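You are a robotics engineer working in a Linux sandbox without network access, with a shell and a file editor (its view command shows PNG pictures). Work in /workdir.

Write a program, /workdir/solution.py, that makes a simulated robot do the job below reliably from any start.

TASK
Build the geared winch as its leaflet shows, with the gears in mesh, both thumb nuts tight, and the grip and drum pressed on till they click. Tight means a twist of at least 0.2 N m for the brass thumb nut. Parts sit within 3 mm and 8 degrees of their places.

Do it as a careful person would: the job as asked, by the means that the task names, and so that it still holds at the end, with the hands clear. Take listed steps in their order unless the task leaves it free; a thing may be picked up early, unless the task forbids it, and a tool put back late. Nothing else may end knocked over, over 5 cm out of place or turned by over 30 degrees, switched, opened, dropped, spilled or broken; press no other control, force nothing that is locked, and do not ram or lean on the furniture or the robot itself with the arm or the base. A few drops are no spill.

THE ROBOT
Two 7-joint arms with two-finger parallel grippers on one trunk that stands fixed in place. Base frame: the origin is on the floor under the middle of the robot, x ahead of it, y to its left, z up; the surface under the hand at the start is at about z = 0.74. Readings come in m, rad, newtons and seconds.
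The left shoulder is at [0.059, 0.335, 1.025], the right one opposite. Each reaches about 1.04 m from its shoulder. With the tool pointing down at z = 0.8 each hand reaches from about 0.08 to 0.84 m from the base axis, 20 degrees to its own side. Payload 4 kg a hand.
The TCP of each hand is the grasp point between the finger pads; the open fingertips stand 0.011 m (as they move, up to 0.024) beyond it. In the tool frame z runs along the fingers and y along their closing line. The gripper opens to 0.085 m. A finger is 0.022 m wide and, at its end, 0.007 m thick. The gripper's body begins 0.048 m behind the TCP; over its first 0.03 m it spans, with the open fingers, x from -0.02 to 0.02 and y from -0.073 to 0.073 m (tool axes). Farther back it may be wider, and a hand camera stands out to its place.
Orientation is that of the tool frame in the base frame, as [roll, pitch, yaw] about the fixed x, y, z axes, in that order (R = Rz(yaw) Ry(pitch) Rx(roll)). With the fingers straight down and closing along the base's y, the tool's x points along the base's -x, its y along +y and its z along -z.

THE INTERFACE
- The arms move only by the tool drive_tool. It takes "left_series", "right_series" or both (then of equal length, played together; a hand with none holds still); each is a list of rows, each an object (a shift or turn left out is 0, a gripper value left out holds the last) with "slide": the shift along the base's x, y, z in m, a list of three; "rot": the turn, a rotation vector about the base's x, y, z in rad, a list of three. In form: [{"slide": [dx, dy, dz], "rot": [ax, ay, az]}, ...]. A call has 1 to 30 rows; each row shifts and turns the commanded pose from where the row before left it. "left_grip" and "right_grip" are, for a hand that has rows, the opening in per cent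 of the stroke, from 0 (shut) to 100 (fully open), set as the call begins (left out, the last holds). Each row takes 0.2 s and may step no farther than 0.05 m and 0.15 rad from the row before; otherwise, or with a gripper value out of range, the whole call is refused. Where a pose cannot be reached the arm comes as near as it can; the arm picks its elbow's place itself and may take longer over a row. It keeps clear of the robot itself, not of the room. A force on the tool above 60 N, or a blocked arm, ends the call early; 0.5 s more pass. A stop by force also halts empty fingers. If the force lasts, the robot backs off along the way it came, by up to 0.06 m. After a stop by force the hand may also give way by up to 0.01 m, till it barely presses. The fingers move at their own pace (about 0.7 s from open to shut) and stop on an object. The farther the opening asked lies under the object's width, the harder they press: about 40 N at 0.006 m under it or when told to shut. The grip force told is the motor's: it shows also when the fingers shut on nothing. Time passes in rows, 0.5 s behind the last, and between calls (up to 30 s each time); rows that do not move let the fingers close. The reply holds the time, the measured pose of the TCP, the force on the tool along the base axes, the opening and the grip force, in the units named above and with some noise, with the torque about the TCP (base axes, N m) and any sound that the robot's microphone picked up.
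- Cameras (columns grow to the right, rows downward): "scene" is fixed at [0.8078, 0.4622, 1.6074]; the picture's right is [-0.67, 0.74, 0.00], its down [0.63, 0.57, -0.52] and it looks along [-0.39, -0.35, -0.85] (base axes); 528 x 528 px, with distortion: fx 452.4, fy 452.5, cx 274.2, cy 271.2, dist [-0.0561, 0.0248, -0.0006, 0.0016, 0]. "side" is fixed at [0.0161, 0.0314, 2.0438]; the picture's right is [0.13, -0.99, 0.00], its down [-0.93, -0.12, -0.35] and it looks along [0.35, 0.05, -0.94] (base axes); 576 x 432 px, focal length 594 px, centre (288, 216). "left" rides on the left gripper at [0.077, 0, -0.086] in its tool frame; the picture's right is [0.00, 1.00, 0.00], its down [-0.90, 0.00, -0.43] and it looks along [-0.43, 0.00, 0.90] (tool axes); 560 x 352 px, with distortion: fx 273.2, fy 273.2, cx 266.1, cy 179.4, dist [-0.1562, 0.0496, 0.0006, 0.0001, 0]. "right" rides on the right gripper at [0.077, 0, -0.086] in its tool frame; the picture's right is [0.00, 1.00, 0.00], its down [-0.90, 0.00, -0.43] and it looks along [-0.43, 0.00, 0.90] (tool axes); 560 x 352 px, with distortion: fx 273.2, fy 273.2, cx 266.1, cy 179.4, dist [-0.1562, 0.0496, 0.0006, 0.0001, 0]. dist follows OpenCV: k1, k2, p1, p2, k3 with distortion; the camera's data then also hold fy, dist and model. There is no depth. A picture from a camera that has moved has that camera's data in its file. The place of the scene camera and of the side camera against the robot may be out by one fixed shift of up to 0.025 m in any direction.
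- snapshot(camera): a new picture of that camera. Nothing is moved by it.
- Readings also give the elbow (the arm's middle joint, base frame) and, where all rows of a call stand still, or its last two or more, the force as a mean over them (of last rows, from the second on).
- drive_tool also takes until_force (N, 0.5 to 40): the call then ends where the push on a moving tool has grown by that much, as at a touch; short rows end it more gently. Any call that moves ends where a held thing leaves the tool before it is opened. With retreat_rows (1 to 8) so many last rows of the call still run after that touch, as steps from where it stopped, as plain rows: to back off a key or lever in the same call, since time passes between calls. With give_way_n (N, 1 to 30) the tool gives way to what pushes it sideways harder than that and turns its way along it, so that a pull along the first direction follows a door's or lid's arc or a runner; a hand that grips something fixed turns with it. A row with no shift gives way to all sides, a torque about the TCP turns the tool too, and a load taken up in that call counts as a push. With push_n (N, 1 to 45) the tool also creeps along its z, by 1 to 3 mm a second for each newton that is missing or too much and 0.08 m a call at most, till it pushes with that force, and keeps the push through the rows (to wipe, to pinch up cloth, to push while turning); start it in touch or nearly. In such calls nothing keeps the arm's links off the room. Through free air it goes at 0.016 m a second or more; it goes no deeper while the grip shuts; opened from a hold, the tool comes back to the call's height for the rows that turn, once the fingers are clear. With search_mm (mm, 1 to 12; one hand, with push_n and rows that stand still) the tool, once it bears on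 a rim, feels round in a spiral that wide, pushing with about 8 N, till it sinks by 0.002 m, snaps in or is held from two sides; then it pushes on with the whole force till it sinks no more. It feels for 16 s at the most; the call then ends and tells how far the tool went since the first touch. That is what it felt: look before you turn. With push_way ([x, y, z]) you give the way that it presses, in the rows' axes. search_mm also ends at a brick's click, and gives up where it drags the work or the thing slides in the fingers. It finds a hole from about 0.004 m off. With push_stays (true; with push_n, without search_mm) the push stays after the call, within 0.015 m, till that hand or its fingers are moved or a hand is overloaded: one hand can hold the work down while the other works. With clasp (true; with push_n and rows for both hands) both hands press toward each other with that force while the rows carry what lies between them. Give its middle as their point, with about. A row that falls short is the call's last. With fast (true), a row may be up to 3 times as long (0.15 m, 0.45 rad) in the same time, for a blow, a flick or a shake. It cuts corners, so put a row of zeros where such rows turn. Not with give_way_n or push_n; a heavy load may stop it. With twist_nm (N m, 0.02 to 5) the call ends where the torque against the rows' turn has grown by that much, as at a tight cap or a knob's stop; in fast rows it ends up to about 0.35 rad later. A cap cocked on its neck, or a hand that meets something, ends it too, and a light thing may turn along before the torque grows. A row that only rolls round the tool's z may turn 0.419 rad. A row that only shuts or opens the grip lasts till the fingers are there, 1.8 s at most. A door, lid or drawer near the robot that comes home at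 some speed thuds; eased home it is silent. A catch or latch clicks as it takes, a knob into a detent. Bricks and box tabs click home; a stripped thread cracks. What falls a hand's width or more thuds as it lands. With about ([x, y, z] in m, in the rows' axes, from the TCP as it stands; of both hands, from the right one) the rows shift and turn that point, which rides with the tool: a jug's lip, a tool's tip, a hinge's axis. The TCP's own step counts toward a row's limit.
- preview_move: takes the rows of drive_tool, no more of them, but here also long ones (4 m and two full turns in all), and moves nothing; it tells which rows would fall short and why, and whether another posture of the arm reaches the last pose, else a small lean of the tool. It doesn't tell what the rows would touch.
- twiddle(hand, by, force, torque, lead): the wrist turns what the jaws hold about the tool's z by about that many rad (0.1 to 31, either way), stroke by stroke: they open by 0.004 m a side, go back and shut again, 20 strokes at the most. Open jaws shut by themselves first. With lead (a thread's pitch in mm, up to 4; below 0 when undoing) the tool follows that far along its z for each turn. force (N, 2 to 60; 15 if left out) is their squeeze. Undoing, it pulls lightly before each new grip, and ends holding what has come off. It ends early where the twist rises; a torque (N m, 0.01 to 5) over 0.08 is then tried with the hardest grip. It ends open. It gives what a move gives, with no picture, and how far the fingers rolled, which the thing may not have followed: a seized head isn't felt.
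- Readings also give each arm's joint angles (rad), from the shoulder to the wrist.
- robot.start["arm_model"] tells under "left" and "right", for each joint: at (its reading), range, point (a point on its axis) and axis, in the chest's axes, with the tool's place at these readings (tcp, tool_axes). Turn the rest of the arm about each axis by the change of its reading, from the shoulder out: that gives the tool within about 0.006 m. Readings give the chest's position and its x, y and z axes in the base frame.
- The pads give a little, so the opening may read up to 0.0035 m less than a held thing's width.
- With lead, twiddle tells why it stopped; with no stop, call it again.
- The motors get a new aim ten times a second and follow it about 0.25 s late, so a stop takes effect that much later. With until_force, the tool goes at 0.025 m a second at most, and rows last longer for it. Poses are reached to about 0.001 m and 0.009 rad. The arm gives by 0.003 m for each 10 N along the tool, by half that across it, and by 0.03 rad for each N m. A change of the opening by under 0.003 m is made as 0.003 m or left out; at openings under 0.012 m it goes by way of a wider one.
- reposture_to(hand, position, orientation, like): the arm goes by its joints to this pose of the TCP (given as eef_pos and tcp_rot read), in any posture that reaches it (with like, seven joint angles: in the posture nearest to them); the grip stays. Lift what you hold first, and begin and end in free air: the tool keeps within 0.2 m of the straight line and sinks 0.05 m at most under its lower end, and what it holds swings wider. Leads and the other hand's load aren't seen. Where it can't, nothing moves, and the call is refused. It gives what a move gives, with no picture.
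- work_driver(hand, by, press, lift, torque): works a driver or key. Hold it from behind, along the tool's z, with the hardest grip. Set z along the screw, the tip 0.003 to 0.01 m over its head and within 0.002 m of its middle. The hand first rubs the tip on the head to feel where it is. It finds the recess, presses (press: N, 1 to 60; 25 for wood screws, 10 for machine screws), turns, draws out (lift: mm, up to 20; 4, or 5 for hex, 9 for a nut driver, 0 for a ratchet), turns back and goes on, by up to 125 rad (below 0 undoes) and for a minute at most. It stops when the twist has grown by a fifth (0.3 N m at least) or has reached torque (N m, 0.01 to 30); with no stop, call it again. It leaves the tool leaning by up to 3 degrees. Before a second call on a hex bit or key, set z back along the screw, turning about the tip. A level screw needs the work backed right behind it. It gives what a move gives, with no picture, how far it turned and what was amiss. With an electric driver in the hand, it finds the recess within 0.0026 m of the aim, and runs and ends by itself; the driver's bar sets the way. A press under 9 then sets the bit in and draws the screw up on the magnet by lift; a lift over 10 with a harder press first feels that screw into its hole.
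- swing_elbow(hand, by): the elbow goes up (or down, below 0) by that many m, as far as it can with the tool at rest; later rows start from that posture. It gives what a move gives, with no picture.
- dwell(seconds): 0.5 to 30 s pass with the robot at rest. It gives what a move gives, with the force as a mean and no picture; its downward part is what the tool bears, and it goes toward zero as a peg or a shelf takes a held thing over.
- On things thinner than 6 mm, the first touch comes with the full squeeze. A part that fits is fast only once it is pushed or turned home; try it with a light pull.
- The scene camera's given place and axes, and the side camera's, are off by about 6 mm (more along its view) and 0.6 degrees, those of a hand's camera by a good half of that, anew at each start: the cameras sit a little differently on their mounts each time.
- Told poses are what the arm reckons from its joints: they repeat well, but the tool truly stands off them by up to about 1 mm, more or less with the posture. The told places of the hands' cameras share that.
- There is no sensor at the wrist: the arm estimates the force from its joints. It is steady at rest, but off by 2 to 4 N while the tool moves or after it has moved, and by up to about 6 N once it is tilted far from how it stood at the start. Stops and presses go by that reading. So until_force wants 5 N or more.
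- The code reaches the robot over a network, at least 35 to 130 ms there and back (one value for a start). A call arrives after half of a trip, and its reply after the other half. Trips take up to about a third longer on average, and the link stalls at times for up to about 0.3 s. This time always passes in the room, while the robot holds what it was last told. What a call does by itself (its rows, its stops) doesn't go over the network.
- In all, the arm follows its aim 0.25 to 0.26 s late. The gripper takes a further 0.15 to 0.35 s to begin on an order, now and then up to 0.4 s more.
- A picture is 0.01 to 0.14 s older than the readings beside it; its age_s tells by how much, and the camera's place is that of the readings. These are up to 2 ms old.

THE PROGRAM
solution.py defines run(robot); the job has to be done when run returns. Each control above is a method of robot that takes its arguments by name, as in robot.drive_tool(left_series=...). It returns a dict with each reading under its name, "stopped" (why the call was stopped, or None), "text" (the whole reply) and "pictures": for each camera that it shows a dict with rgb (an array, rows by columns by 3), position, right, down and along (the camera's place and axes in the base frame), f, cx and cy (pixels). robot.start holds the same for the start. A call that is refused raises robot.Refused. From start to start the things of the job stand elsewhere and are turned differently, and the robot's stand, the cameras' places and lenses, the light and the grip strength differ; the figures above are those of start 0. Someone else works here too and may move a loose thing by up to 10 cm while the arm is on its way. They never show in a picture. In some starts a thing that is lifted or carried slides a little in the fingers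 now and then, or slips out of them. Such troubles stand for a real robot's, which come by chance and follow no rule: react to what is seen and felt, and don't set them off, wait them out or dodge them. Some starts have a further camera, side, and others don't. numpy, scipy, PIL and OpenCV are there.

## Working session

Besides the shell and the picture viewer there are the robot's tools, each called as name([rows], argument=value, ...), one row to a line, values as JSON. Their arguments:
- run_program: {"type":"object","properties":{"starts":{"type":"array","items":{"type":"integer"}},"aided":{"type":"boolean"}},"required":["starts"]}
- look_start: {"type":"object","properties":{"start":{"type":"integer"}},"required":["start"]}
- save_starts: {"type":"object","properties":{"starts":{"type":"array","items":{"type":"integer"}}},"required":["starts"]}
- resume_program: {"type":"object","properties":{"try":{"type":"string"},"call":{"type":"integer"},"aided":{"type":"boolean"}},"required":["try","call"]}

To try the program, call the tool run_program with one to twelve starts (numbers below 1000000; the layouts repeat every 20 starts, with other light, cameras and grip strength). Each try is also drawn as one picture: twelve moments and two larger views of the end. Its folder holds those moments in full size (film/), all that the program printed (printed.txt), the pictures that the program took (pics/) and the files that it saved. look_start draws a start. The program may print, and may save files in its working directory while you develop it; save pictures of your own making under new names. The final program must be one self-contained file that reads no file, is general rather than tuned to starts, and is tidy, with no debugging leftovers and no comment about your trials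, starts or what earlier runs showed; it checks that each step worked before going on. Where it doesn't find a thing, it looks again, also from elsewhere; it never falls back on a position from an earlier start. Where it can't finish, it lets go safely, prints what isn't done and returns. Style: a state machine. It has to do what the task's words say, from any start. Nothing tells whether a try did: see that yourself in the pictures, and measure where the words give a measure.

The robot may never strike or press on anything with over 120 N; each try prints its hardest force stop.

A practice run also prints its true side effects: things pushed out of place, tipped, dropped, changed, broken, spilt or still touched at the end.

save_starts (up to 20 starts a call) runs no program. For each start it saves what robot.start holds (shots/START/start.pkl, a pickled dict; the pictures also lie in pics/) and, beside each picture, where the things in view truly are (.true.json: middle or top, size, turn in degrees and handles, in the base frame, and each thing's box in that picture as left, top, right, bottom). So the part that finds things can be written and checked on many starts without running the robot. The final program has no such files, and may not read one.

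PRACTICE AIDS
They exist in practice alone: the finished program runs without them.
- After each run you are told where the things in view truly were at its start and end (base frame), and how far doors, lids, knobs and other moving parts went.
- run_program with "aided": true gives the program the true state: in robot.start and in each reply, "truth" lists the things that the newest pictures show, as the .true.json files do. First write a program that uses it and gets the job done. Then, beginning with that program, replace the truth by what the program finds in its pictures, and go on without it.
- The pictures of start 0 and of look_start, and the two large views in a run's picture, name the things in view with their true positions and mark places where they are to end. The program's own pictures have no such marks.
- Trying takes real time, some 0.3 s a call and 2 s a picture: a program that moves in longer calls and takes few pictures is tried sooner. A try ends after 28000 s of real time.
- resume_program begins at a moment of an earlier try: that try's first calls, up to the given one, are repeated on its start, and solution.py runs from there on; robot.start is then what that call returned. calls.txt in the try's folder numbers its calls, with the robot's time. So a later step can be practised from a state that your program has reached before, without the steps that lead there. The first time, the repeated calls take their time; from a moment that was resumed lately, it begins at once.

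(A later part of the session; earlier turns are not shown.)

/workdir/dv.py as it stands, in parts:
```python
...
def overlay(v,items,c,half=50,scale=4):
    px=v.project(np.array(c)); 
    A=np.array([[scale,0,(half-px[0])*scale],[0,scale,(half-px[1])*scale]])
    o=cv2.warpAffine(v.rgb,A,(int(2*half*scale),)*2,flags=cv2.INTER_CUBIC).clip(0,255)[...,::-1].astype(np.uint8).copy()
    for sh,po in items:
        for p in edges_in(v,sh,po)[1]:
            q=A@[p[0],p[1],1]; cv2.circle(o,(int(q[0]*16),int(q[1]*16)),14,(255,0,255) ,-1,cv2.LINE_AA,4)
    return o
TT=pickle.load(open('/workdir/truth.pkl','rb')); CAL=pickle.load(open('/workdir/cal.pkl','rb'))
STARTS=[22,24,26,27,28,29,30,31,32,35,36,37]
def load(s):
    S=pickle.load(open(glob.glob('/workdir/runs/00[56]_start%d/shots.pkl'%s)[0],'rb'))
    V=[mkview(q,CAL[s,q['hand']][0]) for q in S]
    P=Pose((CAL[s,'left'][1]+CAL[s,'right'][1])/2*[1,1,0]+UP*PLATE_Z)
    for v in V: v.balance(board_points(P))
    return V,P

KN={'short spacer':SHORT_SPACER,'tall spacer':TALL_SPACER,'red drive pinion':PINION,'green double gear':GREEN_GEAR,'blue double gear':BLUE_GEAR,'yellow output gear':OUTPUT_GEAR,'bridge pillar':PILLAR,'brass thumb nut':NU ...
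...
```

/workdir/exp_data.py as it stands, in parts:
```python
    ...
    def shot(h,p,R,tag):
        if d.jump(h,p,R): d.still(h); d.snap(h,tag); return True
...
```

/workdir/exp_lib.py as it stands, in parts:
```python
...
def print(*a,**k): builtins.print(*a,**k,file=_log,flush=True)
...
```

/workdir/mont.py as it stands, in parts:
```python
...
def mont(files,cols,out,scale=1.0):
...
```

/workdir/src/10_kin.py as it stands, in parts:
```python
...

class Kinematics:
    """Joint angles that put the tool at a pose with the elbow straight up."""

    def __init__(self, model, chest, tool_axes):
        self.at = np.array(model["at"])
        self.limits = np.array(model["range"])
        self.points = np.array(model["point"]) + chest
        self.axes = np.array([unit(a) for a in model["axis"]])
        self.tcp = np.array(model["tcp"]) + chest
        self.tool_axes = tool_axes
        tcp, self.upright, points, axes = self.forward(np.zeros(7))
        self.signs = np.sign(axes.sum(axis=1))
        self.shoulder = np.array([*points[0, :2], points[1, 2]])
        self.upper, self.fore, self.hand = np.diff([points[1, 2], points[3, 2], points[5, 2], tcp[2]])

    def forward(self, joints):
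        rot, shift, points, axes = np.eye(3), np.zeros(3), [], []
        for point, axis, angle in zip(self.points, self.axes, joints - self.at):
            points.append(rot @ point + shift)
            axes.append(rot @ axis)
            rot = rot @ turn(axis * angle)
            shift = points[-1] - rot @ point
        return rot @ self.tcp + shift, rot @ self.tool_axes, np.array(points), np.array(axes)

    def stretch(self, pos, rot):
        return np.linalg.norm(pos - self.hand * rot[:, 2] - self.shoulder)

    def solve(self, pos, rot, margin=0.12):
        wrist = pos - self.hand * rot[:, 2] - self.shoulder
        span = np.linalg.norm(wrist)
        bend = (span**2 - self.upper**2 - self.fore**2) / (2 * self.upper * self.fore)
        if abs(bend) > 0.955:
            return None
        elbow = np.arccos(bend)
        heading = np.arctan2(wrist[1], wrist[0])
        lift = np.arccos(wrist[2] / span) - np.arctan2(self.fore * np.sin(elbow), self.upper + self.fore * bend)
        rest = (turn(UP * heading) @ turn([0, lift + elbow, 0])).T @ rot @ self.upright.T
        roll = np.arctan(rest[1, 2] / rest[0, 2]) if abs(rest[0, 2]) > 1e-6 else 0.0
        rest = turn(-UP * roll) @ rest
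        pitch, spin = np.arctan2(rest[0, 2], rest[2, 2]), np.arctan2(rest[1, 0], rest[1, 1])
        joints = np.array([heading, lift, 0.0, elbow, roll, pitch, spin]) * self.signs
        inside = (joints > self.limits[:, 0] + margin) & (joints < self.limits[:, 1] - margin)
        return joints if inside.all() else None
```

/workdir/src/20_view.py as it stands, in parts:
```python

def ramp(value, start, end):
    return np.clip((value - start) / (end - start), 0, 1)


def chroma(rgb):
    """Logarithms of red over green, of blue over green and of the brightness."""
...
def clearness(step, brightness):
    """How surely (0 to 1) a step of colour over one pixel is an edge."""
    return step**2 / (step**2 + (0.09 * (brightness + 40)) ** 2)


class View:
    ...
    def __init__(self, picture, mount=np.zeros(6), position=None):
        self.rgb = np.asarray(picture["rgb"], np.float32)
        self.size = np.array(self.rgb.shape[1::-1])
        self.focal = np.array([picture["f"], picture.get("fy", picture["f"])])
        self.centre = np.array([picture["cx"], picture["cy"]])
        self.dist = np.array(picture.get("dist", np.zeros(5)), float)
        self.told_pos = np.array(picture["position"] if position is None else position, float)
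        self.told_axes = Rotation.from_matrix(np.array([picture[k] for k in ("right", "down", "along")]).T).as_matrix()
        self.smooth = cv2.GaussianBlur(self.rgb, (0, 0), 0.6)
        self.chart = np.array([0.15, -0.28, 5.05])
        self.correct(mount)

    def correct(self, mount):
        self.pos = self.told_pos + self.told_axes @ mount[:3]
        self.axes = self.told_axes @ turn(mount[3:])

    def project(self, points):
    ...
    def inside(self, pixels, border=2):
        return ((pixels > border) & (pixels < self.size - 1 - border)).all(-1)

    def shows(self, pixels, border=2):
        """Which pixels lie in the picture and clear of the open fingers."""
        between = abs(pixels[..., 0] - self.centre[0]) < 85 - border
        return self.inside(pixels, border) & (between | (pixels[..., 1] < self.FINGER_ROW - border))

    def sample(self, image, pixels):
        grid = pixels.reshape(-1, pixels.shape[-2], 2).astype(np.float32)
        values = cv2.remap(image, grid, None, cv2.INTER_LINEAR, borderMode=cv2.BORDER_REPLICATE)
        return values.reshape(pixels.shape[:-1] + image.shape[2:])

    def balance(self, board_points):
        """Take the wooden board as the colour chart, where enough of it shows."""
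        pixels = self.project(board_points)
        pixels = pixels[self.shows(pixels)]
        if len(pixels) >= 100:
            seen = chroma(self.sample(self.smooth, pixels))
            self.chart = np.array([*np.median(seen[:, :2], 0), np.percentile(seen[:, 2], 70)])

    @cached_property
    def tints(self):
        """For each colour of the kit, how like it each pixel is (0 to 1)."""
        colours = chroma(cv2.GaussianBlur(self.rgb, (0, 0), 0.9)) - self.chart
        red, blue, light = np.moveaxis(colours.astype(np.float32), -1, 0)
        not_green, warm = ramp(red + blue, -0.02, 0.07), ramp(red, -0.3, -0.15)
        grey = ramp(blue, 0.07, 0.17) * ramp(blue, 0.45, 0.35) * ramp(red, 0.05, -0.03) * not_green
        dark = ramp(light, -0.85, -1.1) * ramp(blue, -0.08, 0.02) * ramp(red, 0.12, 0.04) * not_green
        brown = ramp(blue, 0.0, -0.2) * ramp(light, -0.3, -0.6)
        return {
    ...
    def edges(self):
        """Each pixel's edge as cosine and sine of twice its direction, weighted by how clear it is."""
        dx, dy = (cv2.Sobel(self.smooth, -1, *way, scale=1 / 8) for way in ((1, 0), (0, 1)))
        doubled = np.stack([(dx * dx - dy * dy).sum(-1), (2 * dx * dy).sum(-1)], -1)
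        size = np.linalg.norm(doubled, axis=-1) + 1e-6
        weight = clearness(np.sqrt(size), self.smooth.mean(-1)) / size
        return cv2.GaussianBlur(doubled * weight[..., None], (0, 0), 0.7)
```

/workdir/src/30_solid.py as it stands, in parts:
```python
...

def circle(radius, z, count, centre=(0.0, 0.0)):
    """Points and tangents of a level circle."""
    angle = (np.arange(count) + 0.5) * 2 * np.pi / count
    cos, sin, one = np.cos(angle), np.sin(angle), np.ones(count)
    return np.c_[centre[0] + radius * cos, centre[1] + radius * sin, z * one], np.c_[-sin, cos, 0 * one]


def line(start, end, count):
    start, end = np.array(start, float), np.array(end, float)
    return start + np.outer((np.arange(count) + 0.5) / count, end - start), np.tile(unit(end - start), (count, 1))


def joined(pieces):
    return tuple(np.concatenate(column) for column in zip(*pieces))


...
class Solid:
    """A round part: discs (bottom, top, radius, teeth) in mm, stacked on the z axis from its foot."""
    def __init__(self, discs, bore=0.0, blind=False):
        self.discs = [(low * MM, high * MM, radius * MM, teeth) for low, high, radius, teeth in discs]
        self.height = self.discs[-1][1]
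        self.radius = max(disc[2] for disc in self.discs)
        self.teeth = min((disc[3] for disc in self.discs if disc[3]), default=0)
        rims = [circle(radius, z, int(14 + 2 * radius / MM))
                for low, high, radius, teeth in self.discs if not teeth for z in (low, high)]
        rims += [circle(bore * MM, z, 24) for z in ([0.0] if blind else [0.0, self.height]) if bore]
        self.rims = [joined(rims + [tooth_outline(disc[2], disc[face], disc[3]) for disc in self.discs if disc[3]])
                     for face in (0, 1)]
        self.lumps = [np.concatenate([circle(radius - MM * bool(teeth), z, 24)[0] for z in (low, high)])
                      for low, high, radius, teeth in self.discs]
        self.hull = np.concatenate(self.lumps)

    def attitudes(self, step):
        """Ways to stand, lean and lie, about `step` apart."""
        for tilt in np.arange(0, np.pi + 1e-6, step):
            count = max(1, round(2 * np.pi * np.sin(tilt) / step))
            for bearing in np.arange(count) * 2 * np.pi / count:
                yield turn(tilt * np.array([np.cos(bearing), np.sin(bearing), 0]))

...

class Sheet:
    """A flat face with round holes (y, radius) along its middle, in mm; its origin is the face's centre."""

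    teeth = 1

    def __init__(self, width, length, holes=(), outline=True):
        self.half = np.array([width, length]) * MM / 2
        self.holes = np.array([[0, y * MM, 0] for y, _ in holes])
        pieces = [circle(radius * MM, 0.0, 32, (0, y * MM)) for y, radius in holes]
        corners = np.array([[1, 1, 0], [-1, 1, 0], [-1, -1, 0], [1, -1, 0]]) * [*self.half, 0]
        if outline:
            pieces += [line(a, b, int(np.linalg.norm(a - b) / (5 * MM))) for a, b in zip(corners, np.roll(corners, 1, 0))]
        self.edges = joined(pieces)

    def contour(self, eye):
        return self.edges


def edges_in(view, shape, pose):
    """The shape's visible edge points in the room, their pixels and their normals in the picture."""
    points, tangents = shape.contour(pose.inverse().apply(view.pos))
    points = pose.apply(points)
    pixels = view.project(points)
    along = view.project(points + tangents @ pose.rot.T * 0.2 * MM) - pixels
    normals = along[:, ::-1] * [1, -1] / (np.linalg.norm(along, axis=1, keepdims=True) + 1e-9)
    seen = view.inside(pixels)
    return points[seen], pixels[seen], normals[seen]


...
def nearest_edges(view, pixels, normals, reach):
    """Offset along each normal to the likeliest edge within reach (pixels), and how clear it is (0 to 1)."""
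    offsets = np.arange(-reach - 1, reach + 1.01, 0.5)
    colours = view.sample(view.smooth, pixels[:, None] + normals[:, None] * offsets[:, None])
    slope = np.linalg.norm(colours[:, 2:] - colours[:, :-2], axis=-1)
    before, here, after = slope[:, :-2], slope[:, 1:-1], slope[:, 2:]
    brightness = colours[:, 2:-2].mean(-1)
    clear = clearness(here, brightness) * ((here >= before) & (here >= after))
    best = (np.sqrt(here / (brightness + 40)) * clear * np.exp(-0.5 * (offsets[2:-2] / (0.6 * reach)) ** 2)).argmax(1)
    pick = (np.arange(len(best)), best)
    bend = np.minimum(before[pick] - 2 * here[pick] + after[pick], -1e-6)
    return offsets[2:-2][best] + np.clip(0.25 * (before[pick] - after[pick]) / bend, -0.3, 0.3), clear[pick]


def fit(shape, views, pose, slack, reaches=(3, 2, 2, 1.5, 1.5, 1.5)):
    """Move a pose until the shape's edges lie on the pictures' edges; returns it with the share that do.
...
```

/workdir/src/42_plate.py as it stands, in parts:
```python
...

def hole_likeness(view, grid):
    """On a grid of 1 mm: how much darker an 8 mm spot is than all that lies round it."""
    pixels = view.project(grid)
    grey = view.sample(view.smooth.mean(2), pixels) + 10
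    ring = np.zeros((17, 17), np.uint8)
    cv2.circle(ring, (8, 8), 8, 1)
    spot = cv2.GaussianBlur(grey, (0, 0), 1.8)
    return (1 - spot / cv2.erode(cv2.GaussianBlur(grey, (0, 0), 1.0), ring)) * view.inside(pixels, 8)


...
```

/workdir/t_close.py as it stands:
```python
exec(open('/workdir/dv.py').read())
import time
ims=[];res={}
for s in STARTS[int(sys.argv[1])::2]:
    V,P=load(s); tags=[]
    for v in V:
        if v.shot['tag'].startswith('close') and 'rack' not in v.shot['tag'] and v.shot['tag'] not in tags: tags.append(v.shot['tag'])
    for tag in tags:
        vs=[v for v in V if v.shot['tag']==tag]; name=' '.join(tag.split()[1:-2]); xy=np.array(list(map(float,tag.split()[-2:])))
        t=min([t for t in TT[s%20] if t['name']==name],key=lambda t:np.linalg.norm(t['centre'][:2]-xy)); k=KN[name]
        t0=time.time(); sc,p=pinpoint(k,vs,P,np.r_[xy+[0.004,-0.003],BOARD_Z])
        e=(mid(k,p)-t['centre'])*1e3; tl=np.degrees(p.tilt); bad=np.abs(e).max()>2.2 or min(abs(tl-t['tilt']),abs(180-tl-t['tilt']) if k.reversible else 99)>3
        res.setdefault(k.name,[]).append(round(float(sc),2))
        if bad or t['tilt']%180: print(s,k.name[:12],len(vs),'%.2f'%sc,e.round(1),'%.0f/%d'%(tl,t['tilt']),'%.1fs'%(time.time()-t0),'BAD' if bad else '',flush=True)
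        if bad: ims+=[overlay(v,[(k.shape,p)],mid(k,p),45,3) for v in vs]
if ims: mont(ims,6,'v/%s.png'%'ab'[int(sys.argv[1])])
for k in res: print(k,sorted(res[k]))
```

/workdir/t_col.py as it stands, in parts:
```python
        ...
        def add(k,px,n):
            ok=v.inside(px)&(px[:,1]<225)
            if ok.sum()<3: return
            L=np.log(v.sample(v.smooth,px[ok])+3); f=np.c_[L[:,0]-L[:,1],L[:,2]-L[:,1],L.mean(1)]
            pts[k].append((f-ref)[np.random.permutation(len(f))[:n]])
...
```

```bash
cd /workdir && cat > src/00_head.py <<'E'
"""Builds the geared winch of the leaflet with two arms and their hand cameras.

Lengths are in metres and poses in the base frame; the drawings of the kit and of the hand are in millimetres.
"""
import re
from dataclasses import dataclass
from functools import cached_property, lru_cache
from itertools import product

import cv2
import numpy as np
from scipy import ndimage
from scipy.optimize import least_squares, linear_sum_assignment
from scipy.spatial.transform import Rotation

MM = 1e-3
DEG = np.pi / 180
UP = np.array([0.0, 0.0, 1.0])
HANDS = ("left", "right")


# ---------------------------------------------------------------- geometry

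def unit(vector):
    return np.asarray(vector, float) / np.linalg.norm(vector)


def turn(vector):
    return cv2.Rodrigues(np.asarray(vector, float))[0]


def turn_vector(matrix):
    return Rotation.from_matrix(matrix).as_rotvec()


def wrap(angle, period=2 * np.pi):
    return (angle + period / 2) % period - period / 2


def ramp(value, start, end):
    return np.clip((value - start) / (end - start), 0, 1)


def pointing_down(yaw):
    """Tool axes with the fingers down; at yaw 0 the camera is on the robot's side."""
    return turn(UP * yaw) @ np.diag([-1.0, 1.0, -1.0])


class Pose:
    def __init__(self, pos=(0, 0, 0), rot=np.eye(3)):
        self.pos, self.rot = np.array(pos, float), rot

    def __matmul__(self, other):
        return Pose(self.apply(other.pos), self.rot @ other.rot)

    def apply(self, points):
        return np.asarray(points) @ self.rot.T + self.pos

    def inverse(self):
        return Pose(-self.pos @ self.rot, self.rot.T)

    def shifted(self, shift):
        return Pose(self.pos + shift, self.rot)

    def spun(self, angle):
        """Turned about its own z axis."""
        return Pose(self.pos, self.rot @ turn(UP * angle))

    @property
    def axis(self):
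        return self.rot[:, 2]

    @property
    def tilt(self):
        return np.arccos(np.clip(self.axis[2], -1, 1))

    @property
    def heading(self):
        return np.arctan2(self.rot[1, 0] - self.rot[0, 1], self.rot[0, 0] + self.rot[1, 1])


def at_mm(x, y, z):
    return Pose(np.array([x, y, z]) * MM)


def level_grid(pose, half_x, half_y, step):
    """A grid of points on the pose's xy plane."""
    xs, ys = np.arange(-half_x, half_x + step / 2, step), np.arange(-half_y, half_y + step / 2, step)
    return pose.apply(np.stack([*np.meshgrid(xs, ys, indexing="ij"), np.zeros((len(xs), len(ys)))], -1))


class Block:
    """An obstacle: a box about its pose's origin, grown sideways by a radius (so also a cylinder)."""

    def __init__(self, pose, half, radius=0.0):
        self.pose, self.half, self.radius = pose, np.array(half, float), radius
        reach = abs(pose.rot) @ (self.half + [radius, radius, 0])
        self.low, self.high = pose.pos - reach, pose.pos + reach

    def placed(self, pose):
        return Block(pose @ self.pose, self.half, self.radius)

    def distance(self, points):
        x, y, z = (abs((points - self.pose.pos) @ self.pose.rot) - self.half).T
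        side = np.hypot(np.maximum(x, 0), np.maximum(y, 0)) + np.minimum(np.maximum(x, y), 0) - self.radius
        return np.hypot(np.maximum(side, 0), np.maximum(z, 0)) + np.minimum(np.maximum(side, z), 0)


def box_mm(x, y, z, radius=0.0):
    """A block from its (low, high) along each axis."""
    spans = np.array([x, y, z]) * MM
    return Block(Pose(spans.mean(1)), np.diff(spans).ravel() / 2, radius * MM)


def clearance(blocks, points, enough):
    """The least distance between points and blocks, up to `enough`."""
    least, points = enough, points[np.argsort(points[:, 2])]
    for block in blocks:
        below = points[:np.searchsorted(points[:, 2], block.high[2] + least)]
        if len(below) and (below.min(0) < block.high + least).all() and (below.max(0) > block.low - least).all():
            least = min(least, block.distance(below).min())
            if least < 0:
                break
    return least
E
python - <<'E'
import re
s=open('src/10_kin.py').read()
s=s[s.index('class Kinematics'):]
s=s.replace('''    def stretch(self, pos, rot):
        return np.linalg.norm(pos - self.hand * rot[:, 2] - self.shoulder)

''','')
s=s.replace("def solve(self, pos, rot, margin=0.12):\n        wrist = pos - self.hand * rot[:, 2] - self.shoulder","def solve(self, pose, margin=0.12):\n        wrist = pose.pos - self.hand * pose.axis - self.shoulder").replace(".T @ rot @ self.upright.T",".T @ pose.rot @ self.upright.T")
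s=s.replace("def __init__(self, model, chest, tool_axes):","def __init__(self, model, chest):").replace("self.tool_axes = tool_axes",'self.tool_axes = np.array(model["tool_axes"]).T')
s=s.replace('''        tcp, self.upright, points, axes = self.forward(np.zeros(7))
''','''        tool, points, axes = self.forward(np.zeros(7))
        self.upright = tool.rot
''').replace("points[5, 2], tcp[2]])","points[5, 2], tool.pos[2]])").replace("return rot @ self.tcp + shift, rot @ self.tool_axes, np.array","return Pose(rot @ self.tcp + shift, rot @ self.tool_axes), np.array")
s=s.replace("    def forward(self, joints):\n",'    def forward(self, joints):\n        """The tool\'s pose, and a point on each joint\'s axis and its direction."""\n')
open('src/10_kin.py','w').write('\n\n'+s)
s=open('src/20_view.py').read()
s=s.replace('''def ramp(value, start, end):
    return np.clip((value - start) / (end - start), 0, 1)


''','# ---------------------------------------------------------------- pictures\n\n')
s=s.replace("        self.correct(mount)\n\n    def correct","        self.trust = np.ones(self.rgb.shape[:2], np.float32)\n        self.correct(mount)\n\n    def correct")
s=s.replace('''    @cached_property
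    def tints''','''    def discount(self, points):
        """Keep the edges that pass through these points from being taken for a part's."""
        pixels = self.project(points)
        for column, row in np.round(pixels[self.inside(pixels)]).astype(int):
            self.trust[row - 1:row + 2, column - 1:column + 2] = 0.2

    @cached_property
    def tints''')
s=s.replace("self.smooth.mean(-1)) / size","self.smooth.mean(-1)) * self.trust / size")
open('src/20_view.py','w').write(s)
s=open('src/30_solid.py').read()
s='\n\n# ---------------------------------------------------------------- shapes, and fitting them to pictures\n\n'+s[s.index('def circle'):]
s=s.replace('''    colours = view.sample(view.smooth, pixels[:, None] + normals[:, None] * offsets[:, None])
''','''    across = pixels[:, None] + normals[:, None] * offsets[:, None]
    colours = view.sample(view.smooth, across)
''').replace("clear = clearness(here, brightness) * (","clear = clearness(here, brightness) * view.sample(view.trust, across[:, 2:-2]) * (")
s=s.replace("        self.hull = np.concatenate(self.lumps)\n","        self.hull = np.concatenate(self.lumps)\n        self.blocks = [box_mm((0, 0), (0, 0), (low, high), radius) for low, high, radius, _ in discs]\n")
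a=s.index('class Sheet'); b=s.index('def edges_in')
s=s[:a]+'''class Slab:
    """A flat bar with round holes (y, radius) along its middle, in mm; its top lies at z = `top`."""

    teeth = 1

    def __init__(self, width, length, thickness, top, holes=()):
        self.half, self.height, self.radius = np.array([width, length]) * MM / 2, top * MM, width * MM / 2
        self.holes = np.array([[0, y, top] for y, _ in holes]) * MM
        corners = np.array([[1, 1, 2], [-1, 1, 2], [-1, -1, 2], [1, -1, 2]]) * [width, length, top] * MM / 2
        sides = [line(a, b, int(np.linalg.norm(a - b) / (5 * MM))) for a, b in zip(corners, np.roll(corners, 1, 0))]
        self.edges = joined([circle(radius * MM, top * MM, 32, (0, y * MM)) for y, radius in holes] + sides)
        self.hull = np.concatenate([self.edges[0], self.edges[0] - UP * thickness * MM])
        self.lumps = [np.concatenate([corners, corners - UP * thickness * MM])]
        self.blocks = [box_mm((-width / 2, width / 2), (-length / 2, length / 2), (top - thickness, top))]

    def contour(self, eye):
        return self.edges


class Hole:
    teeth = 1

    def __init__(self, radius):
        self.edges = circle(radius * MM, 0.0, 32)

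    def contour(self, eye):
        return self.edges


'''+s[b:]
open('src/30_solid.py','w').write(s)
s=open('src/42_plate.py').read()
s='\n\n# ---------------------------------------------------------------- finding the plate and the camera mounts\n\n'+s[s.index('def hole_likeness'):]
open('src/42_plate.py','w').write(s)
E
cat > src/40_kit.py <<'E'


# ---------------------------------------------------------------- the kit
# Its axes: the origin is the middle of the plate's top, and y runs to the DRIVE end.

TABLE_Z = 0.74
BOARD_Z = TABLE_Z + 9 * MM
PLATE_Z = BOARD_Z + 14 * MM
AXLE_Y = (54.9, 18.3, -18.3, -54.9)
STUD_Y = (100.0, -100.0)
PLATE = Slab(80, 232, 14, 0, [(y, 4.1) for y in AXLE_Y])
PLATE_HOLE = Hole(4.1)
DRIVE_LABEL = np.array([-33.5, 55.0, 0]) * MM
BOARD = Slab(310, 760, 9, 0)
BOARD_ON_PLATE = at_mm(-45, 0, -14)
RACK_SLOTS = [at_mm(-135, y, -14) for y in (164, 198, 232, 266)]
BRIDGE_REST_Z = BOARD_Z + 9 * MM
FIXTURES = [
    box_mm((-235, 700), (-900, 900), (-120, -23)),  # table
    box_mm((-200, 110), (-380, 380), (-60, -14)),  # board
    box_mm((-48, 48), (-124, 124), (-60, 0)),  # plate in its cleats
    box_mm((-149, -121), (149, 281), (-60, -1)),  # axle rack
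    *(box_mm((-154, -106), (y - 6, y + 6), (-60, -1)) for y in (-75, 75)),  # the bridge's rests
    *(box_mm((0, 0), (y, y), (0, 48), 4) for y in STUD_Y),
    box_mm((-900, 900), (-900, -620), (-60, 900)),  # wall
]
LEAFLET = Block(Pose(rot=turn([0, 30 * DEG, 0])) @ at_mm(85, 0, 150), np.array([85, 212, 165]) * MM)
LEAFLET_UNKNOWN = box_mm((125, 400), (-600, 600), (-60, 250))


@dataclass(frozen=True)
class Waist:
    """Where a part may be held: its width and heights in mm, and the ways round it (degrees) that jaws may close."""
    width: float
    low: float
    high: float
    ways: range = range(0, 360, 15)


@dataclass(frozen=True, eq=False)
class Kind:
    name: str
    colour: str
    shape: object
    waists: tuple
    reversible: bool = False


def plain_ring(name, colour, height, radius, bore):
    return Kind(name, colour, Solid([(0, height, radius, 0)], bore), (Waist(2 * radius, 0, height),), True)


def double_gear(colour):
    return Kind(colour + " double gear", colour, Solid([(0, 8, 25.7, 24), (8, 17, 13.9, 12)], 4.3),
                (Waist(26.9, 8, 17, range(15, 360, 30)),))


AXLE = plain_ring("axle", "steel", 38, 4, 0)
SHORT_SPACER = plain_ring("short spacer", "white", 9, 7.75, 4.3)
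TALL_SPACER = plain_ring("tall spacer", "white", 18, 7.75, 4.3)
PILLAR = plain_ring("pillar", "black", 29, 8.75, 4.3)
GREEN_GEAR, BLUE_GEAR = double_gear("green"), double_gear("blue")
PINION = Kind("red pinion", "red", Solid([(0, 8, 13.9, 12), (8, 40, 7, 0), (40, 50, 5, 0)], 4.3, True),
              (Waist(14, 8, 39),))
OUTPUT_GEAR = Kind("yellow output gear", "yellow", Solid([(0, 8, 25.7, 24), (8, 22, 7, 0), (22, 32, 5, 0)], 4.3, True),
                   (Waist(14, 8, 21),))
BRIDGE = Kind("bridge", "white", Slab(28, 226, 7, 7, [(100, 4.55), (54.9, 7.6), (-54.9, 7.6), (-100, 4.55)]),
              (Waist(28, 0, 7, range(90, 360, 180)),))
NUT = Kind("thumb nut", "brass", Solid([(0, 4, 8, 0), (4, 13, 12.75, 0)], 4.0), (Waist(25.5, 4, 13),))
GRIP = Kind("red grip", "red", Solid([(0, 14.8, 14.8, 0), (14.8, 16, 13.6, 0)], 5.2, True), (Waist(29.6, 1, 15),))
DRUM = Kind("drum", "yellow", Solid([(0, 3, 16.8, 0), (3, 19, 11.5, 0), (19, 22, 16.8, 0)], 5.2, True),
            (Waist(33.6, 0, 22),))
LOOK_ALIKES = [(SHORT_SPACER, TALL_SPACER), (PINION, GRIP), (OUTPUT_GEAR, DRUM, NUT)]


@dataclass(frozen=True, eq=False)
class Step:
    """A part's place on the plate (mm): the heights of its foot where it meets its peg, rests and is home."""
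    kind: Kind
    y: float
    entry: float
    rest: float
    home: float
    meshes: bool = False
    fastening: str = ""


STEPS = [
    *(Step(AXLE, y, 0, -11, -11) for y in AXLE_Y),
    Step(SHORT_SPACER, AXLE_Y[2], 27, 0, 0),
    Step(TALL_SPACER, AXLE_Y[3], 27, 0, 0),
    Step(PINION, AXLE_Y[0], 27, 0, 0),
    Step(GREEN_GEAR, AXLE_Y[1], 27, 0, 0, meshes=True),
    Step(BLUE_GEAR, AXLE_Y[2], 27, 9, 9, meshes=True),
    Step(OUTPUT_GEAR, AXLE_Y[3], 27, 18, 18, meshes=True),
    *(Step(PILLAR, y, 48, 0, 0) for y in STUD_Y),
    Step(BRIDGE, 0, 50, 29, 29),
    *(Step(NUT, y, 48, 43, 36, fastening="screw") for y in STUD_Y),
    Step(GRIP, AXLE_Y[0], 50, 43, 42, fastening="press"),
    Step(DRUM, AXLE_Y[3], 50, 43, 42, fastening="press"),
]


@dataclass(eq=False)
class Part:
    kind: Kind
    pose: Pose

    @property
    def middle(self):
        return self.pose.apply(UP * self.kind.shape.height / 2)

    def distance(self, point):
        return np.linalg.norm((self.middle - point)[:2])
E
cat > src/44_find.py <<'E'


# ---------------------------------------------------------------- finding the parts

LEANING = np.array([3 * MM, 3 * MM, 2 * MM, 0.2, 0.2, 0.2])
RESTING = np.array([3 * MM, 3 * MM, 1e-6, 1e-5, 1e-5, 0.2])


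def allow_for_board(view, plate):
    board = plate @ BOARD_ON_PLATE
    grid = level_grid(board, 145 * MM, 370 * MM, 5 * MM).reshape(-1, 3)
    view.balance(grid[(abs(plate.inverse().apply(grid)[:, :2]) > [50 * MM, 130 * MM]).any(1)])
    corners = board.apply(BOARD.lumps[0][:4])
    view.discount(np.concatenate([line(a, b, 700)[0] for a, b in zip(corners, np.roll(corners, 1, 0))]))


def ground(plate, points, margin=0.0):
    """The height of table, board or plate under the points, with board and plate larger by a margin."""
    on_board = (abs((plate @ BOARD_ON_PLATE).inverse().apply(points)[..., :2]) < BOARD.half + margin).all(-1)
    on_plate = (abs(plate.inverse().apply(points)[..., :2]) < PLATE.half + margin).all(-1)
    return np.where(on_plate, PLATE_Z, np.where(on_board, BOARD_Z, TABLE_Z))


def mosaic(views, colour, grid):
    """The mean likeness to a colour, at the grid's points, in the views that show them."""
    total, count = np.zeros(grid.shape[:2], np.float32), np.full(grid.shape[:2], 1e-3, np.float32)
    for view in views:
        pixels = view.project(grid)
        shown = view.shows(pixels)
        total += view.sample(view.tints[colour], pixels) * shown
        count += shown
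    return total / count


def white_pattern(views, frame, half_sizes, stencil, headings):
    """(score, pose) where a stencil of +1 for white and -1 for not white, in cells of 2 mm, fits best."""
    grid = level_grid(frame, *half_sizes, 2 * MM)
    white, side = mosaic(views, "white", grid), int(np.hypot(*stencil.shape)) | 1
    weights = np.where(stencil > 0, 1 / (stencil > 0).sum(), -1 / (stencil < 0).sum()).astype(np.float32)
    found, centre = [], (np.array(stencil.shape[::-1]) - 1) / 2
    for heading in headings:
        warp = cv2.getRotationMatrix2D(centre.tolist(), heading / DEG, 1.0)
        warp[:, 2] += side // 2 - centre
        score = cv2.filter2D(white, -1, cv2.warpAffine(weights, warp, (side, side)), borderType=cv2.BORDER_CONSTANT)
        at = np.unravel_index(score.argmax(), score.shape)
        found.append((score[at], Pose(grid[at], frame.rot).spun(heading)))
    return max(found, key=lambda pair: pair[0])


def find_leaflet(views, plate):
    """The pose of the leaflet's foot (x into the leaflet), or None."""
    stencil = np.pad(np.ones((6, 210)), ((6, 0), (6, 6)), constant_values=-1)
    score, pose = white_pattern(views, plate @ at_mm(230, 0, -23), (0.13, 0.5), stencil, np.arange(-30, 31) * DEG)
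    return pose if score > 0.4 else None


def blobs(kind, views, plate):
    """Places where a patch of the part's colour and size stands out, clearest first."""
    grid = level_grid(plate @ at_mm(20, 0, -6), 0.26, 0.52, 2 * MM)
    likeness = mosaic(views, kind.colour, grid)
    size = 0.6 * kind.shape.radius / (2 * MM)
    score = cv2.GaussianBlur(likeness, (0, 0), size) - cv2.GaussianBlur(likeness, (0, 0), 2.2 * size)
    peaks = (score > 0.06) & (score == ndimage.maximum_filter(score, 9))
    return grid[peaks][np.argsort(-score[peaks])]


def agreement(view, kind, pose, shifts):
    """How well the picture's colours and edges agree with the part, for each shift of its pose."""
    middle = Part(kind, pose).middle
    moves = view.project(middle + shifts) - view.project(middle)
    lumps = [np.clip(view.project(pose.apply(lump)), -50, view.size + 50) for lump in kind.shape.lumps]
    corner = np.floor(np.concatenate(lumps).min(0)).astype(int) - 6
    size = np.ceil(np.concatenate(lumps).max(0)).astype(int) + 7 - corner
    body = np.zeros(size[::-1], np.uint8)
    for lump in lumps:
        cv2.fillConvexPoly(body, cv2.convexHull(np.round((lump - corner) * 16).astype(np.int32)), 1, shift=4)
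    ring = cv2.dilate(body, cv2.getStructuringElement(cv2.MORPH_ELLIPSE, (9, 9))) - body
    stencil = np.zeros((*body.shape, 3), np.float32)
    stencil[..., 0] = 0.5 * (body / body.sum() - ring / ring.sum())
    _, pixels, normals = edges_in(view, kind.shape, pose)
    doubled = np.c_[normals[:, 0] ** 2 - normals[:, 1] ** 2, 2 * normals[:, 0] * normals[:, 1]]
    columns, rows = np.clip(np.round(pixels - corner).astype(int), 0, size - 1).T
    np.add.at(stencil[..., 1:], (rows, columns), doubled / max(len(pixels), 1))
    first = np.floor(moves.min(0)).astype(int)
    window = (size + np.ceil(moves.max(0)).astype(int) - first + 1).tolist()
    cut = np.c_[np.eye(2), -(corner + first)]
    evidence = np.dstack([cv2.warpAffine(image, cut, window) for image in (view.tints[kind.colour], view.edges)])
    return view.sample(cv2.matchTemplate(evidence, stencil, cv2.TM_CCORR), moves - first)


def best_shift(kind, views, pose, shifts):
    """(score, pose) after the shift at which the part agrees best with the views."""
    score = np.mean([agreement(view, kind, pose, shifts) for view in views], axis=0)
    return score.max(), pose.shifted(shifts[score.argmax()])


def guesses(kind, views, plate, near, reach, step):
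    """(score, pose) for each attitude of a round part that rests within `reach` of a place, best first."""
    spread = level_grid(Pose(), reach, reach, 0.8 * MM).reshape(-1, 3)
    shifts = np.concatenate([spread + np.outer(ground(plate, near + spread, margin) - BOARD_Z, UP)
                             for margin in (-6 * MM, 3 * MM)])
    found = []
    for rot in kind.shape.attitudes(step):
        if not kind.reversible or rot[2, 2] > -1e-6:
            foot = near - rot[:, 2] * kind.shape.height / 2
            pose = Pose([*foot[:2], BOARD_Z - (kind.shape.hull @ rot[2]).min()], rot)
            found.append(best_shift(kind, views, pose, shifts))
    return sorted(found, key=lambda pair: -pair[0])


def refine(kind, views, pose, slack):
    """(score, pose) after fitting the part's edges, for a gear over all ways that its teeth may stand."""
    shape = kind.shape
    for _ in range(2 if shape.teeth > 1 else 0):
        starts = [pose.spun(k * 2 * np.pi / 96) for k in range(96 // shape.teeth)]
        pose, _ = max((fit(shape, views, start, slack, (4, 3, 2)) for start in starts), key=lambda pair: pair[1])
    pose, match = fit(shape, views, pose, slack)
    return match + 0.5 * best_shift(kind, views, pose, np.zeros((1, 3)))[0], pose


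def pinpoint(kind, views, plate, rough):
    """(score, exact pose) of such a part where a rough one lies; standing and lying are likelier than leaning."""
    if kind is BRIDGE:
        levels = [Pose([*rough.pose.pos[:2], z], turn(UP * rough.pose.heading))
                  for z in (BRIDGE_REST_Z, ground(plate, rough.middle, 3 * MM))]
        ranked = [fit(kind.shape, views, pose, RESTING, (8, 6, 4, 3))[0] for pose in levels]
        trials = [(pose, slack, bonus) for pose in ranked for slack, bonus in ((RESTING, 0.2), (LEANING, 0.0))]
    else:
        ranked = [pose for _, pose in guesses(kind, views, plate, rough.middle, 14 * MM, 15 * DEG)]
        trials = [(pose, LEANING, 0.0) for pose in ranked[:6]]
        for tilt in (0, np.pi / 2, np.pi):
            trials += [(pose, RESTING, 0.2) for pose in ranked if abs(pose.tilt - tilt) < 0.01][:1]
    fitted = [refine(kind, views, pose, slack) for pose, slack, _ in trials]
    lengths = np.array([sum(len(edges_in(view, kind.shape, pose)[0]) for view in views) + 1 for _, pose in fitted])
    odds = [bonus - 0.15 * (pose.tilt > 2) for pose, _, bonus in trials]
    return fitted[np.argmax(np.array([score - 0.4 for score, _ in fitted]) * np.sqrt(lengths / lengths.max()) + odds)]


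def sightings(kind, views, plate, ruled_out):
    """(score, part) for all that may be a part of this kind in a survey."""
    if kind is BRIDGE:
        stencil = np.pad(np.ones((14, 113)), 4, constant_values=-1)
        score, top = white_pattern(views, plate @ at_mm(-40, 0, 0), (0.21, 0.45), stencil, np.arange(-90, 90, 2) * DEG)
        return [(score, Part(kind, top.shifted(-UP * 5 * MM)))]
    found = []
    for place in [place for place in blobs(kind, views, plate) if not ruled_out(kind, place)][:10]:
        showing = [view for view in views if view.shows(view.project(place), 15)]
        showing.sort(key=lambda view: np.linalg.norm(view.pos - place))
        if showing:
            score, pose = guesses(kind, showing[:3], plate, place, 10 * MM, 30 * DEG)[0]
            found.append((score, Part(kind, pose)))
    return found


def likeliest(kinds, seen):
    """One part for each of the kinds, each at a place of its own, chosen from (score, part) pairs."""
    places, best = [], {}
    for score, part in sorted(seen, key=lambda pair: -pair[0]):
        place = next((k for k, other in enumerate(places) if other.distance(part.middle) < 17 * MM), len(places))
        places += [part] * (place == len(places))
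        best.setdefault((part.kind, place), (score, part))
    scores = np.array([[best.get((kind, place), [0])[0] for place in range(len(places))] for kind in kinds], ndmin=2)
    pairs = zip(*linear_sum_assignment(np.where(scores > 0.25, scores, 0), maximize=True))
    return [best[kinds[row], place][1] for row, place in pairs if scores[row, place] > 0.25]
E
python - <<'E'
s=open('/workdir/dv.py').read()
s=s.replace("v.balance(board_points(P))","allow_for_board(v,P)")
open('/workdir/dv.py','w').write(s)
s=open('/workdir/t_close.py').read()
s=s.replace("pinpoint(k,vs,P,np.r_[xy+[0.004,-0.003],BOARD_Z])","pinpoint(k,vs,P,Part(k,Pose(np.r_[xy+[0.004,-0.003],BOARD_Z])))")
open('/workdir/t_close.py','w').write(s)
E
cat > t_sur.py <<'E'
exec(open('/workdir/dv.py').read())
import time
ims=[]
for s in STARTS[int(sys.argv[1])::2]:
    V,P=load(s); vs=[v for v in V if v.shot['tag']=='survey']; t0=time.time()
    L=find_leaflet(vs,P); lb=LEAFLET.placed(L)
    kinds=[st.kind for st in STEPS if st.kind is not AXLE]
    seen=sum((sightings(k,vs,P,lambda k,p:lb.distance(p[None])[0]<0.003) for k in dict.fromkeys(kinds)),[])
    out=''
    for p in likeliest(kinds,seen):
        T=[t for t in TT[s%20] if KN.get(t['name'],BRIDGE) is p.kind]
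        d=min([p.distance(np.array(t['centre'])) for t in T],default=-0.001)
        out+=' %s:%d'%(p.kind.name[:5],d*1e3)+(' h%.0f'%(p.pose.heading/DEG) if p.kind is BRIDGE else '')
    vs=[v for v in V if 'rack' in v.shot['tag']]
    for sl in RACK_SLOTS:
        sc,p=pinpoint(AXLE,vs,P,Part(AXLE,P@sl)); out+='\n     %.2f %s %d'%(sc,((p.pos-(P@sl).pos)*1e3).round(1),p.tilt/DEG) if sc<0.6 or np.linalg.norm(p.pos-(P@sl).pos)>0.0015 else ''
    ims+=[overlay(v,[(AXLE.shape,P@sl) for sl in RACK_SLOTS],(P@RACK_SLOTS[1]).pos+[0,0.017,0.02],95,1.6) for v in vs]
    print(s,'%.0fs'%(time.time()-t0),((L.pos-P.pos)[:2]*1e3).round(),round(np.degrees(L.heading)),out,flush=True)
mont(ims,6,'v/%s.png'%'ab'[int(sys.argv[1])])
E
(python t_close.py 0 > /tmp/c0 & python t_close.py 1 > /tmp/c1; wait) 2>&1; cat /tmp/c0 /tmp/c1 | grep BAD;(python t_sur.py 0 > /tmp/c0 & python t_sur.py 1 > /tmp/c1; wait) 2>&1; cat /tmp/c0 /tmp/c1
```

```text
30 yellow outpu 2 0.03 [-7.3 -2.4  8.5] 90/0 2.2s BAD
22 14s [182. -28.] 2  short:1 tall :3 red p:1 green:0 blue :1 yello:3 pilla:1 pilla:0 bridg:0 h0 thumb:0 thumb:0 red g:1 drum:-1
     0.56 [14.3 27.1  4. ] 90
     0.63 [14.3 23.9  4. ] 90
     0.60 [ 14.3 -16.4   4. ] 90
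     0.51 [ 14.5 -26.5   4. ] 90
26 15s [174. -36.] -9  short:0 tall :2 red p:0 green:0 blue :0 yello:0 pilla:1 pilla:1 bridg:1 h0 thumb:1 thumb:1 red g:1 drum:-1
     0.43 [15.1 26.4  4. ] 90
     0.47 [15.2 19.9  4. ] 90
     0.45 [ 0.9  0.5 -0. ] 0
     0.42 [ 0.  -0.6 -0. ] 0
28 13s [188.  10.] -9  short:1 tall :4 red p:0 green:1 blue :4 yello:1 pilla:0 pilla:0 bridg:0 h0 thumb:0 thumb:0 red g:1 drum:-1
     0.52 [14.8 26.9  4. ] 90
     0.61 [14.5 24.6  4. ] 90
     0.55 [ 14.6 -16.6   4. ] 90
     0.54 [14.4 11.8  4. ] 90
30 13s [188. -16.] -7  short:0 tall :0 red p:0 green:0 blue :0 yello:0 pilla:0 pilla:0 bridg:0 h0 thumb:0 thumb:0 red g:0 drum:-1
     0.49 [14.7 26.7  4. ] 90
     0.50 [0.2 0.7 0. ] 0
     0.56 [0.3 0.7 0. ] 0
     0.57 [0.1 0.1 0. ] 0
32 12s [184.  48.] -6  short:603 tall :3 red p:0 green:4 blue :6 yello:3 pilla:0 pilla:0 bridg:0 h0 thumb:0 thumb:0 red g:0 drum:-1
     0.48 [14.3 26.6  4. ] 90
     0.53 [ 14.3 -20.2   4. ] 90
     0.53 [0.1 0.3 0. ] 0
     0.49 [ 14.5 -26.2   4. ] 90
36 14s [184. -14.] 8  short:1 tall :0 red p:1 green:3 blue :4 yello:2 pilla:0 pilla:0 bridg:0 h0 thumb:0 thumb:5 red g:1 drum:-1
     0.48 [ 15.1 -11.3   4. ] 89
     0.70 [14.6 18.4  2.5] 99
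     0.56 [ 14.7 -16.8   4. ] 90
     0.59 [ 0.4  0.3 -0. ] 0
24 15s [174.   0.] -1  short:1 tall :0 red p:0 green:4 blue :0 yello:0 pilla:0 pilla:1 bridg:0 h0 thumb:0 thumb:1 red g:0 drum:-1
     0.57 [14.5 27.2  4. ] 90
     0.55 [14.8 16.5  4. ] 90
     0.59 [14.7 31.6  4. ] 90
     0.54 [ 14.7 -26.    4. ] 90
27 15s [172.   6.] -4  short:0 tall :0 red p:1 green:0 blue :1 yello:4 pilla:0 pilla:0 bridg:2 h0 thumb:0 thumb:0 red g:1 drum:-1
     0.60 [14.1 27.1  4. ] 90
     0.53 [14.2 18.7  4. ] 90
     0.53 [ 13.9 -19.8   4. ] 90
29 13s [188.  30.] 16  short:0 tall :1 red p:1 green:0 blue :0 yello:5 pilla:1 pilla:1 bridg:2 h0 thumb:1 thumb:2 red g:1 drum:-1
     0.47 [14.6 26.9  4. ] 90
     0.53 [0.3 0.5 0. ] 0
     0.49 [ 14.6 -26.2   4. ] 90
     0.59 [ 0.2 -0.2  0. ] 0
31 13s [164.  86.] 1  short:0 tall :0 red p:0 green:0 blue :0 yello:2 pilla:0 pilla:1 bridg:346 h0 thumb:0 thumb:0 red g:0 drum:-1
     0.50 [14.8 26.8  4. ] 90
     0.45 [ 14.8 -21.    4. ] 90
     0.50 [0.1 0.5 0. ] 0
     0.48 [-0.1 -0.  -0. ] 0
35 13s [188. -50.] 7  short:1 tall :1 red p:1 green:1 blue :12 yello:0 pilla:0 pilla:0 bridg:0 h0 thumb:1 thumb:0 red g:0 drum:-1
     0.48 [ 14.  -11.4   4. ] 89
     0.55 [14.  17.7  4. ] 90
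     0.50 [ 13.9 -33.    4. ] 90
     0.51 [13.9  4.6  4. ] 89
37 14s [182. -20.] 10  short:0 tall :2 red p:0 green:1 blue :0 yello:0 pilla:0 pilla:0 bridg:0 h0 thumb:0 thumb:0 red g:2 drum:-1
     0.55 [14.4 26.8  4. ] 90
     0.56 [ 14.4 -20.2   4. ] 90
     0.57 [ 14.4 -16.1   4. ] 90
     0.56 [ 14.6 -26.1   4. ] 90
```

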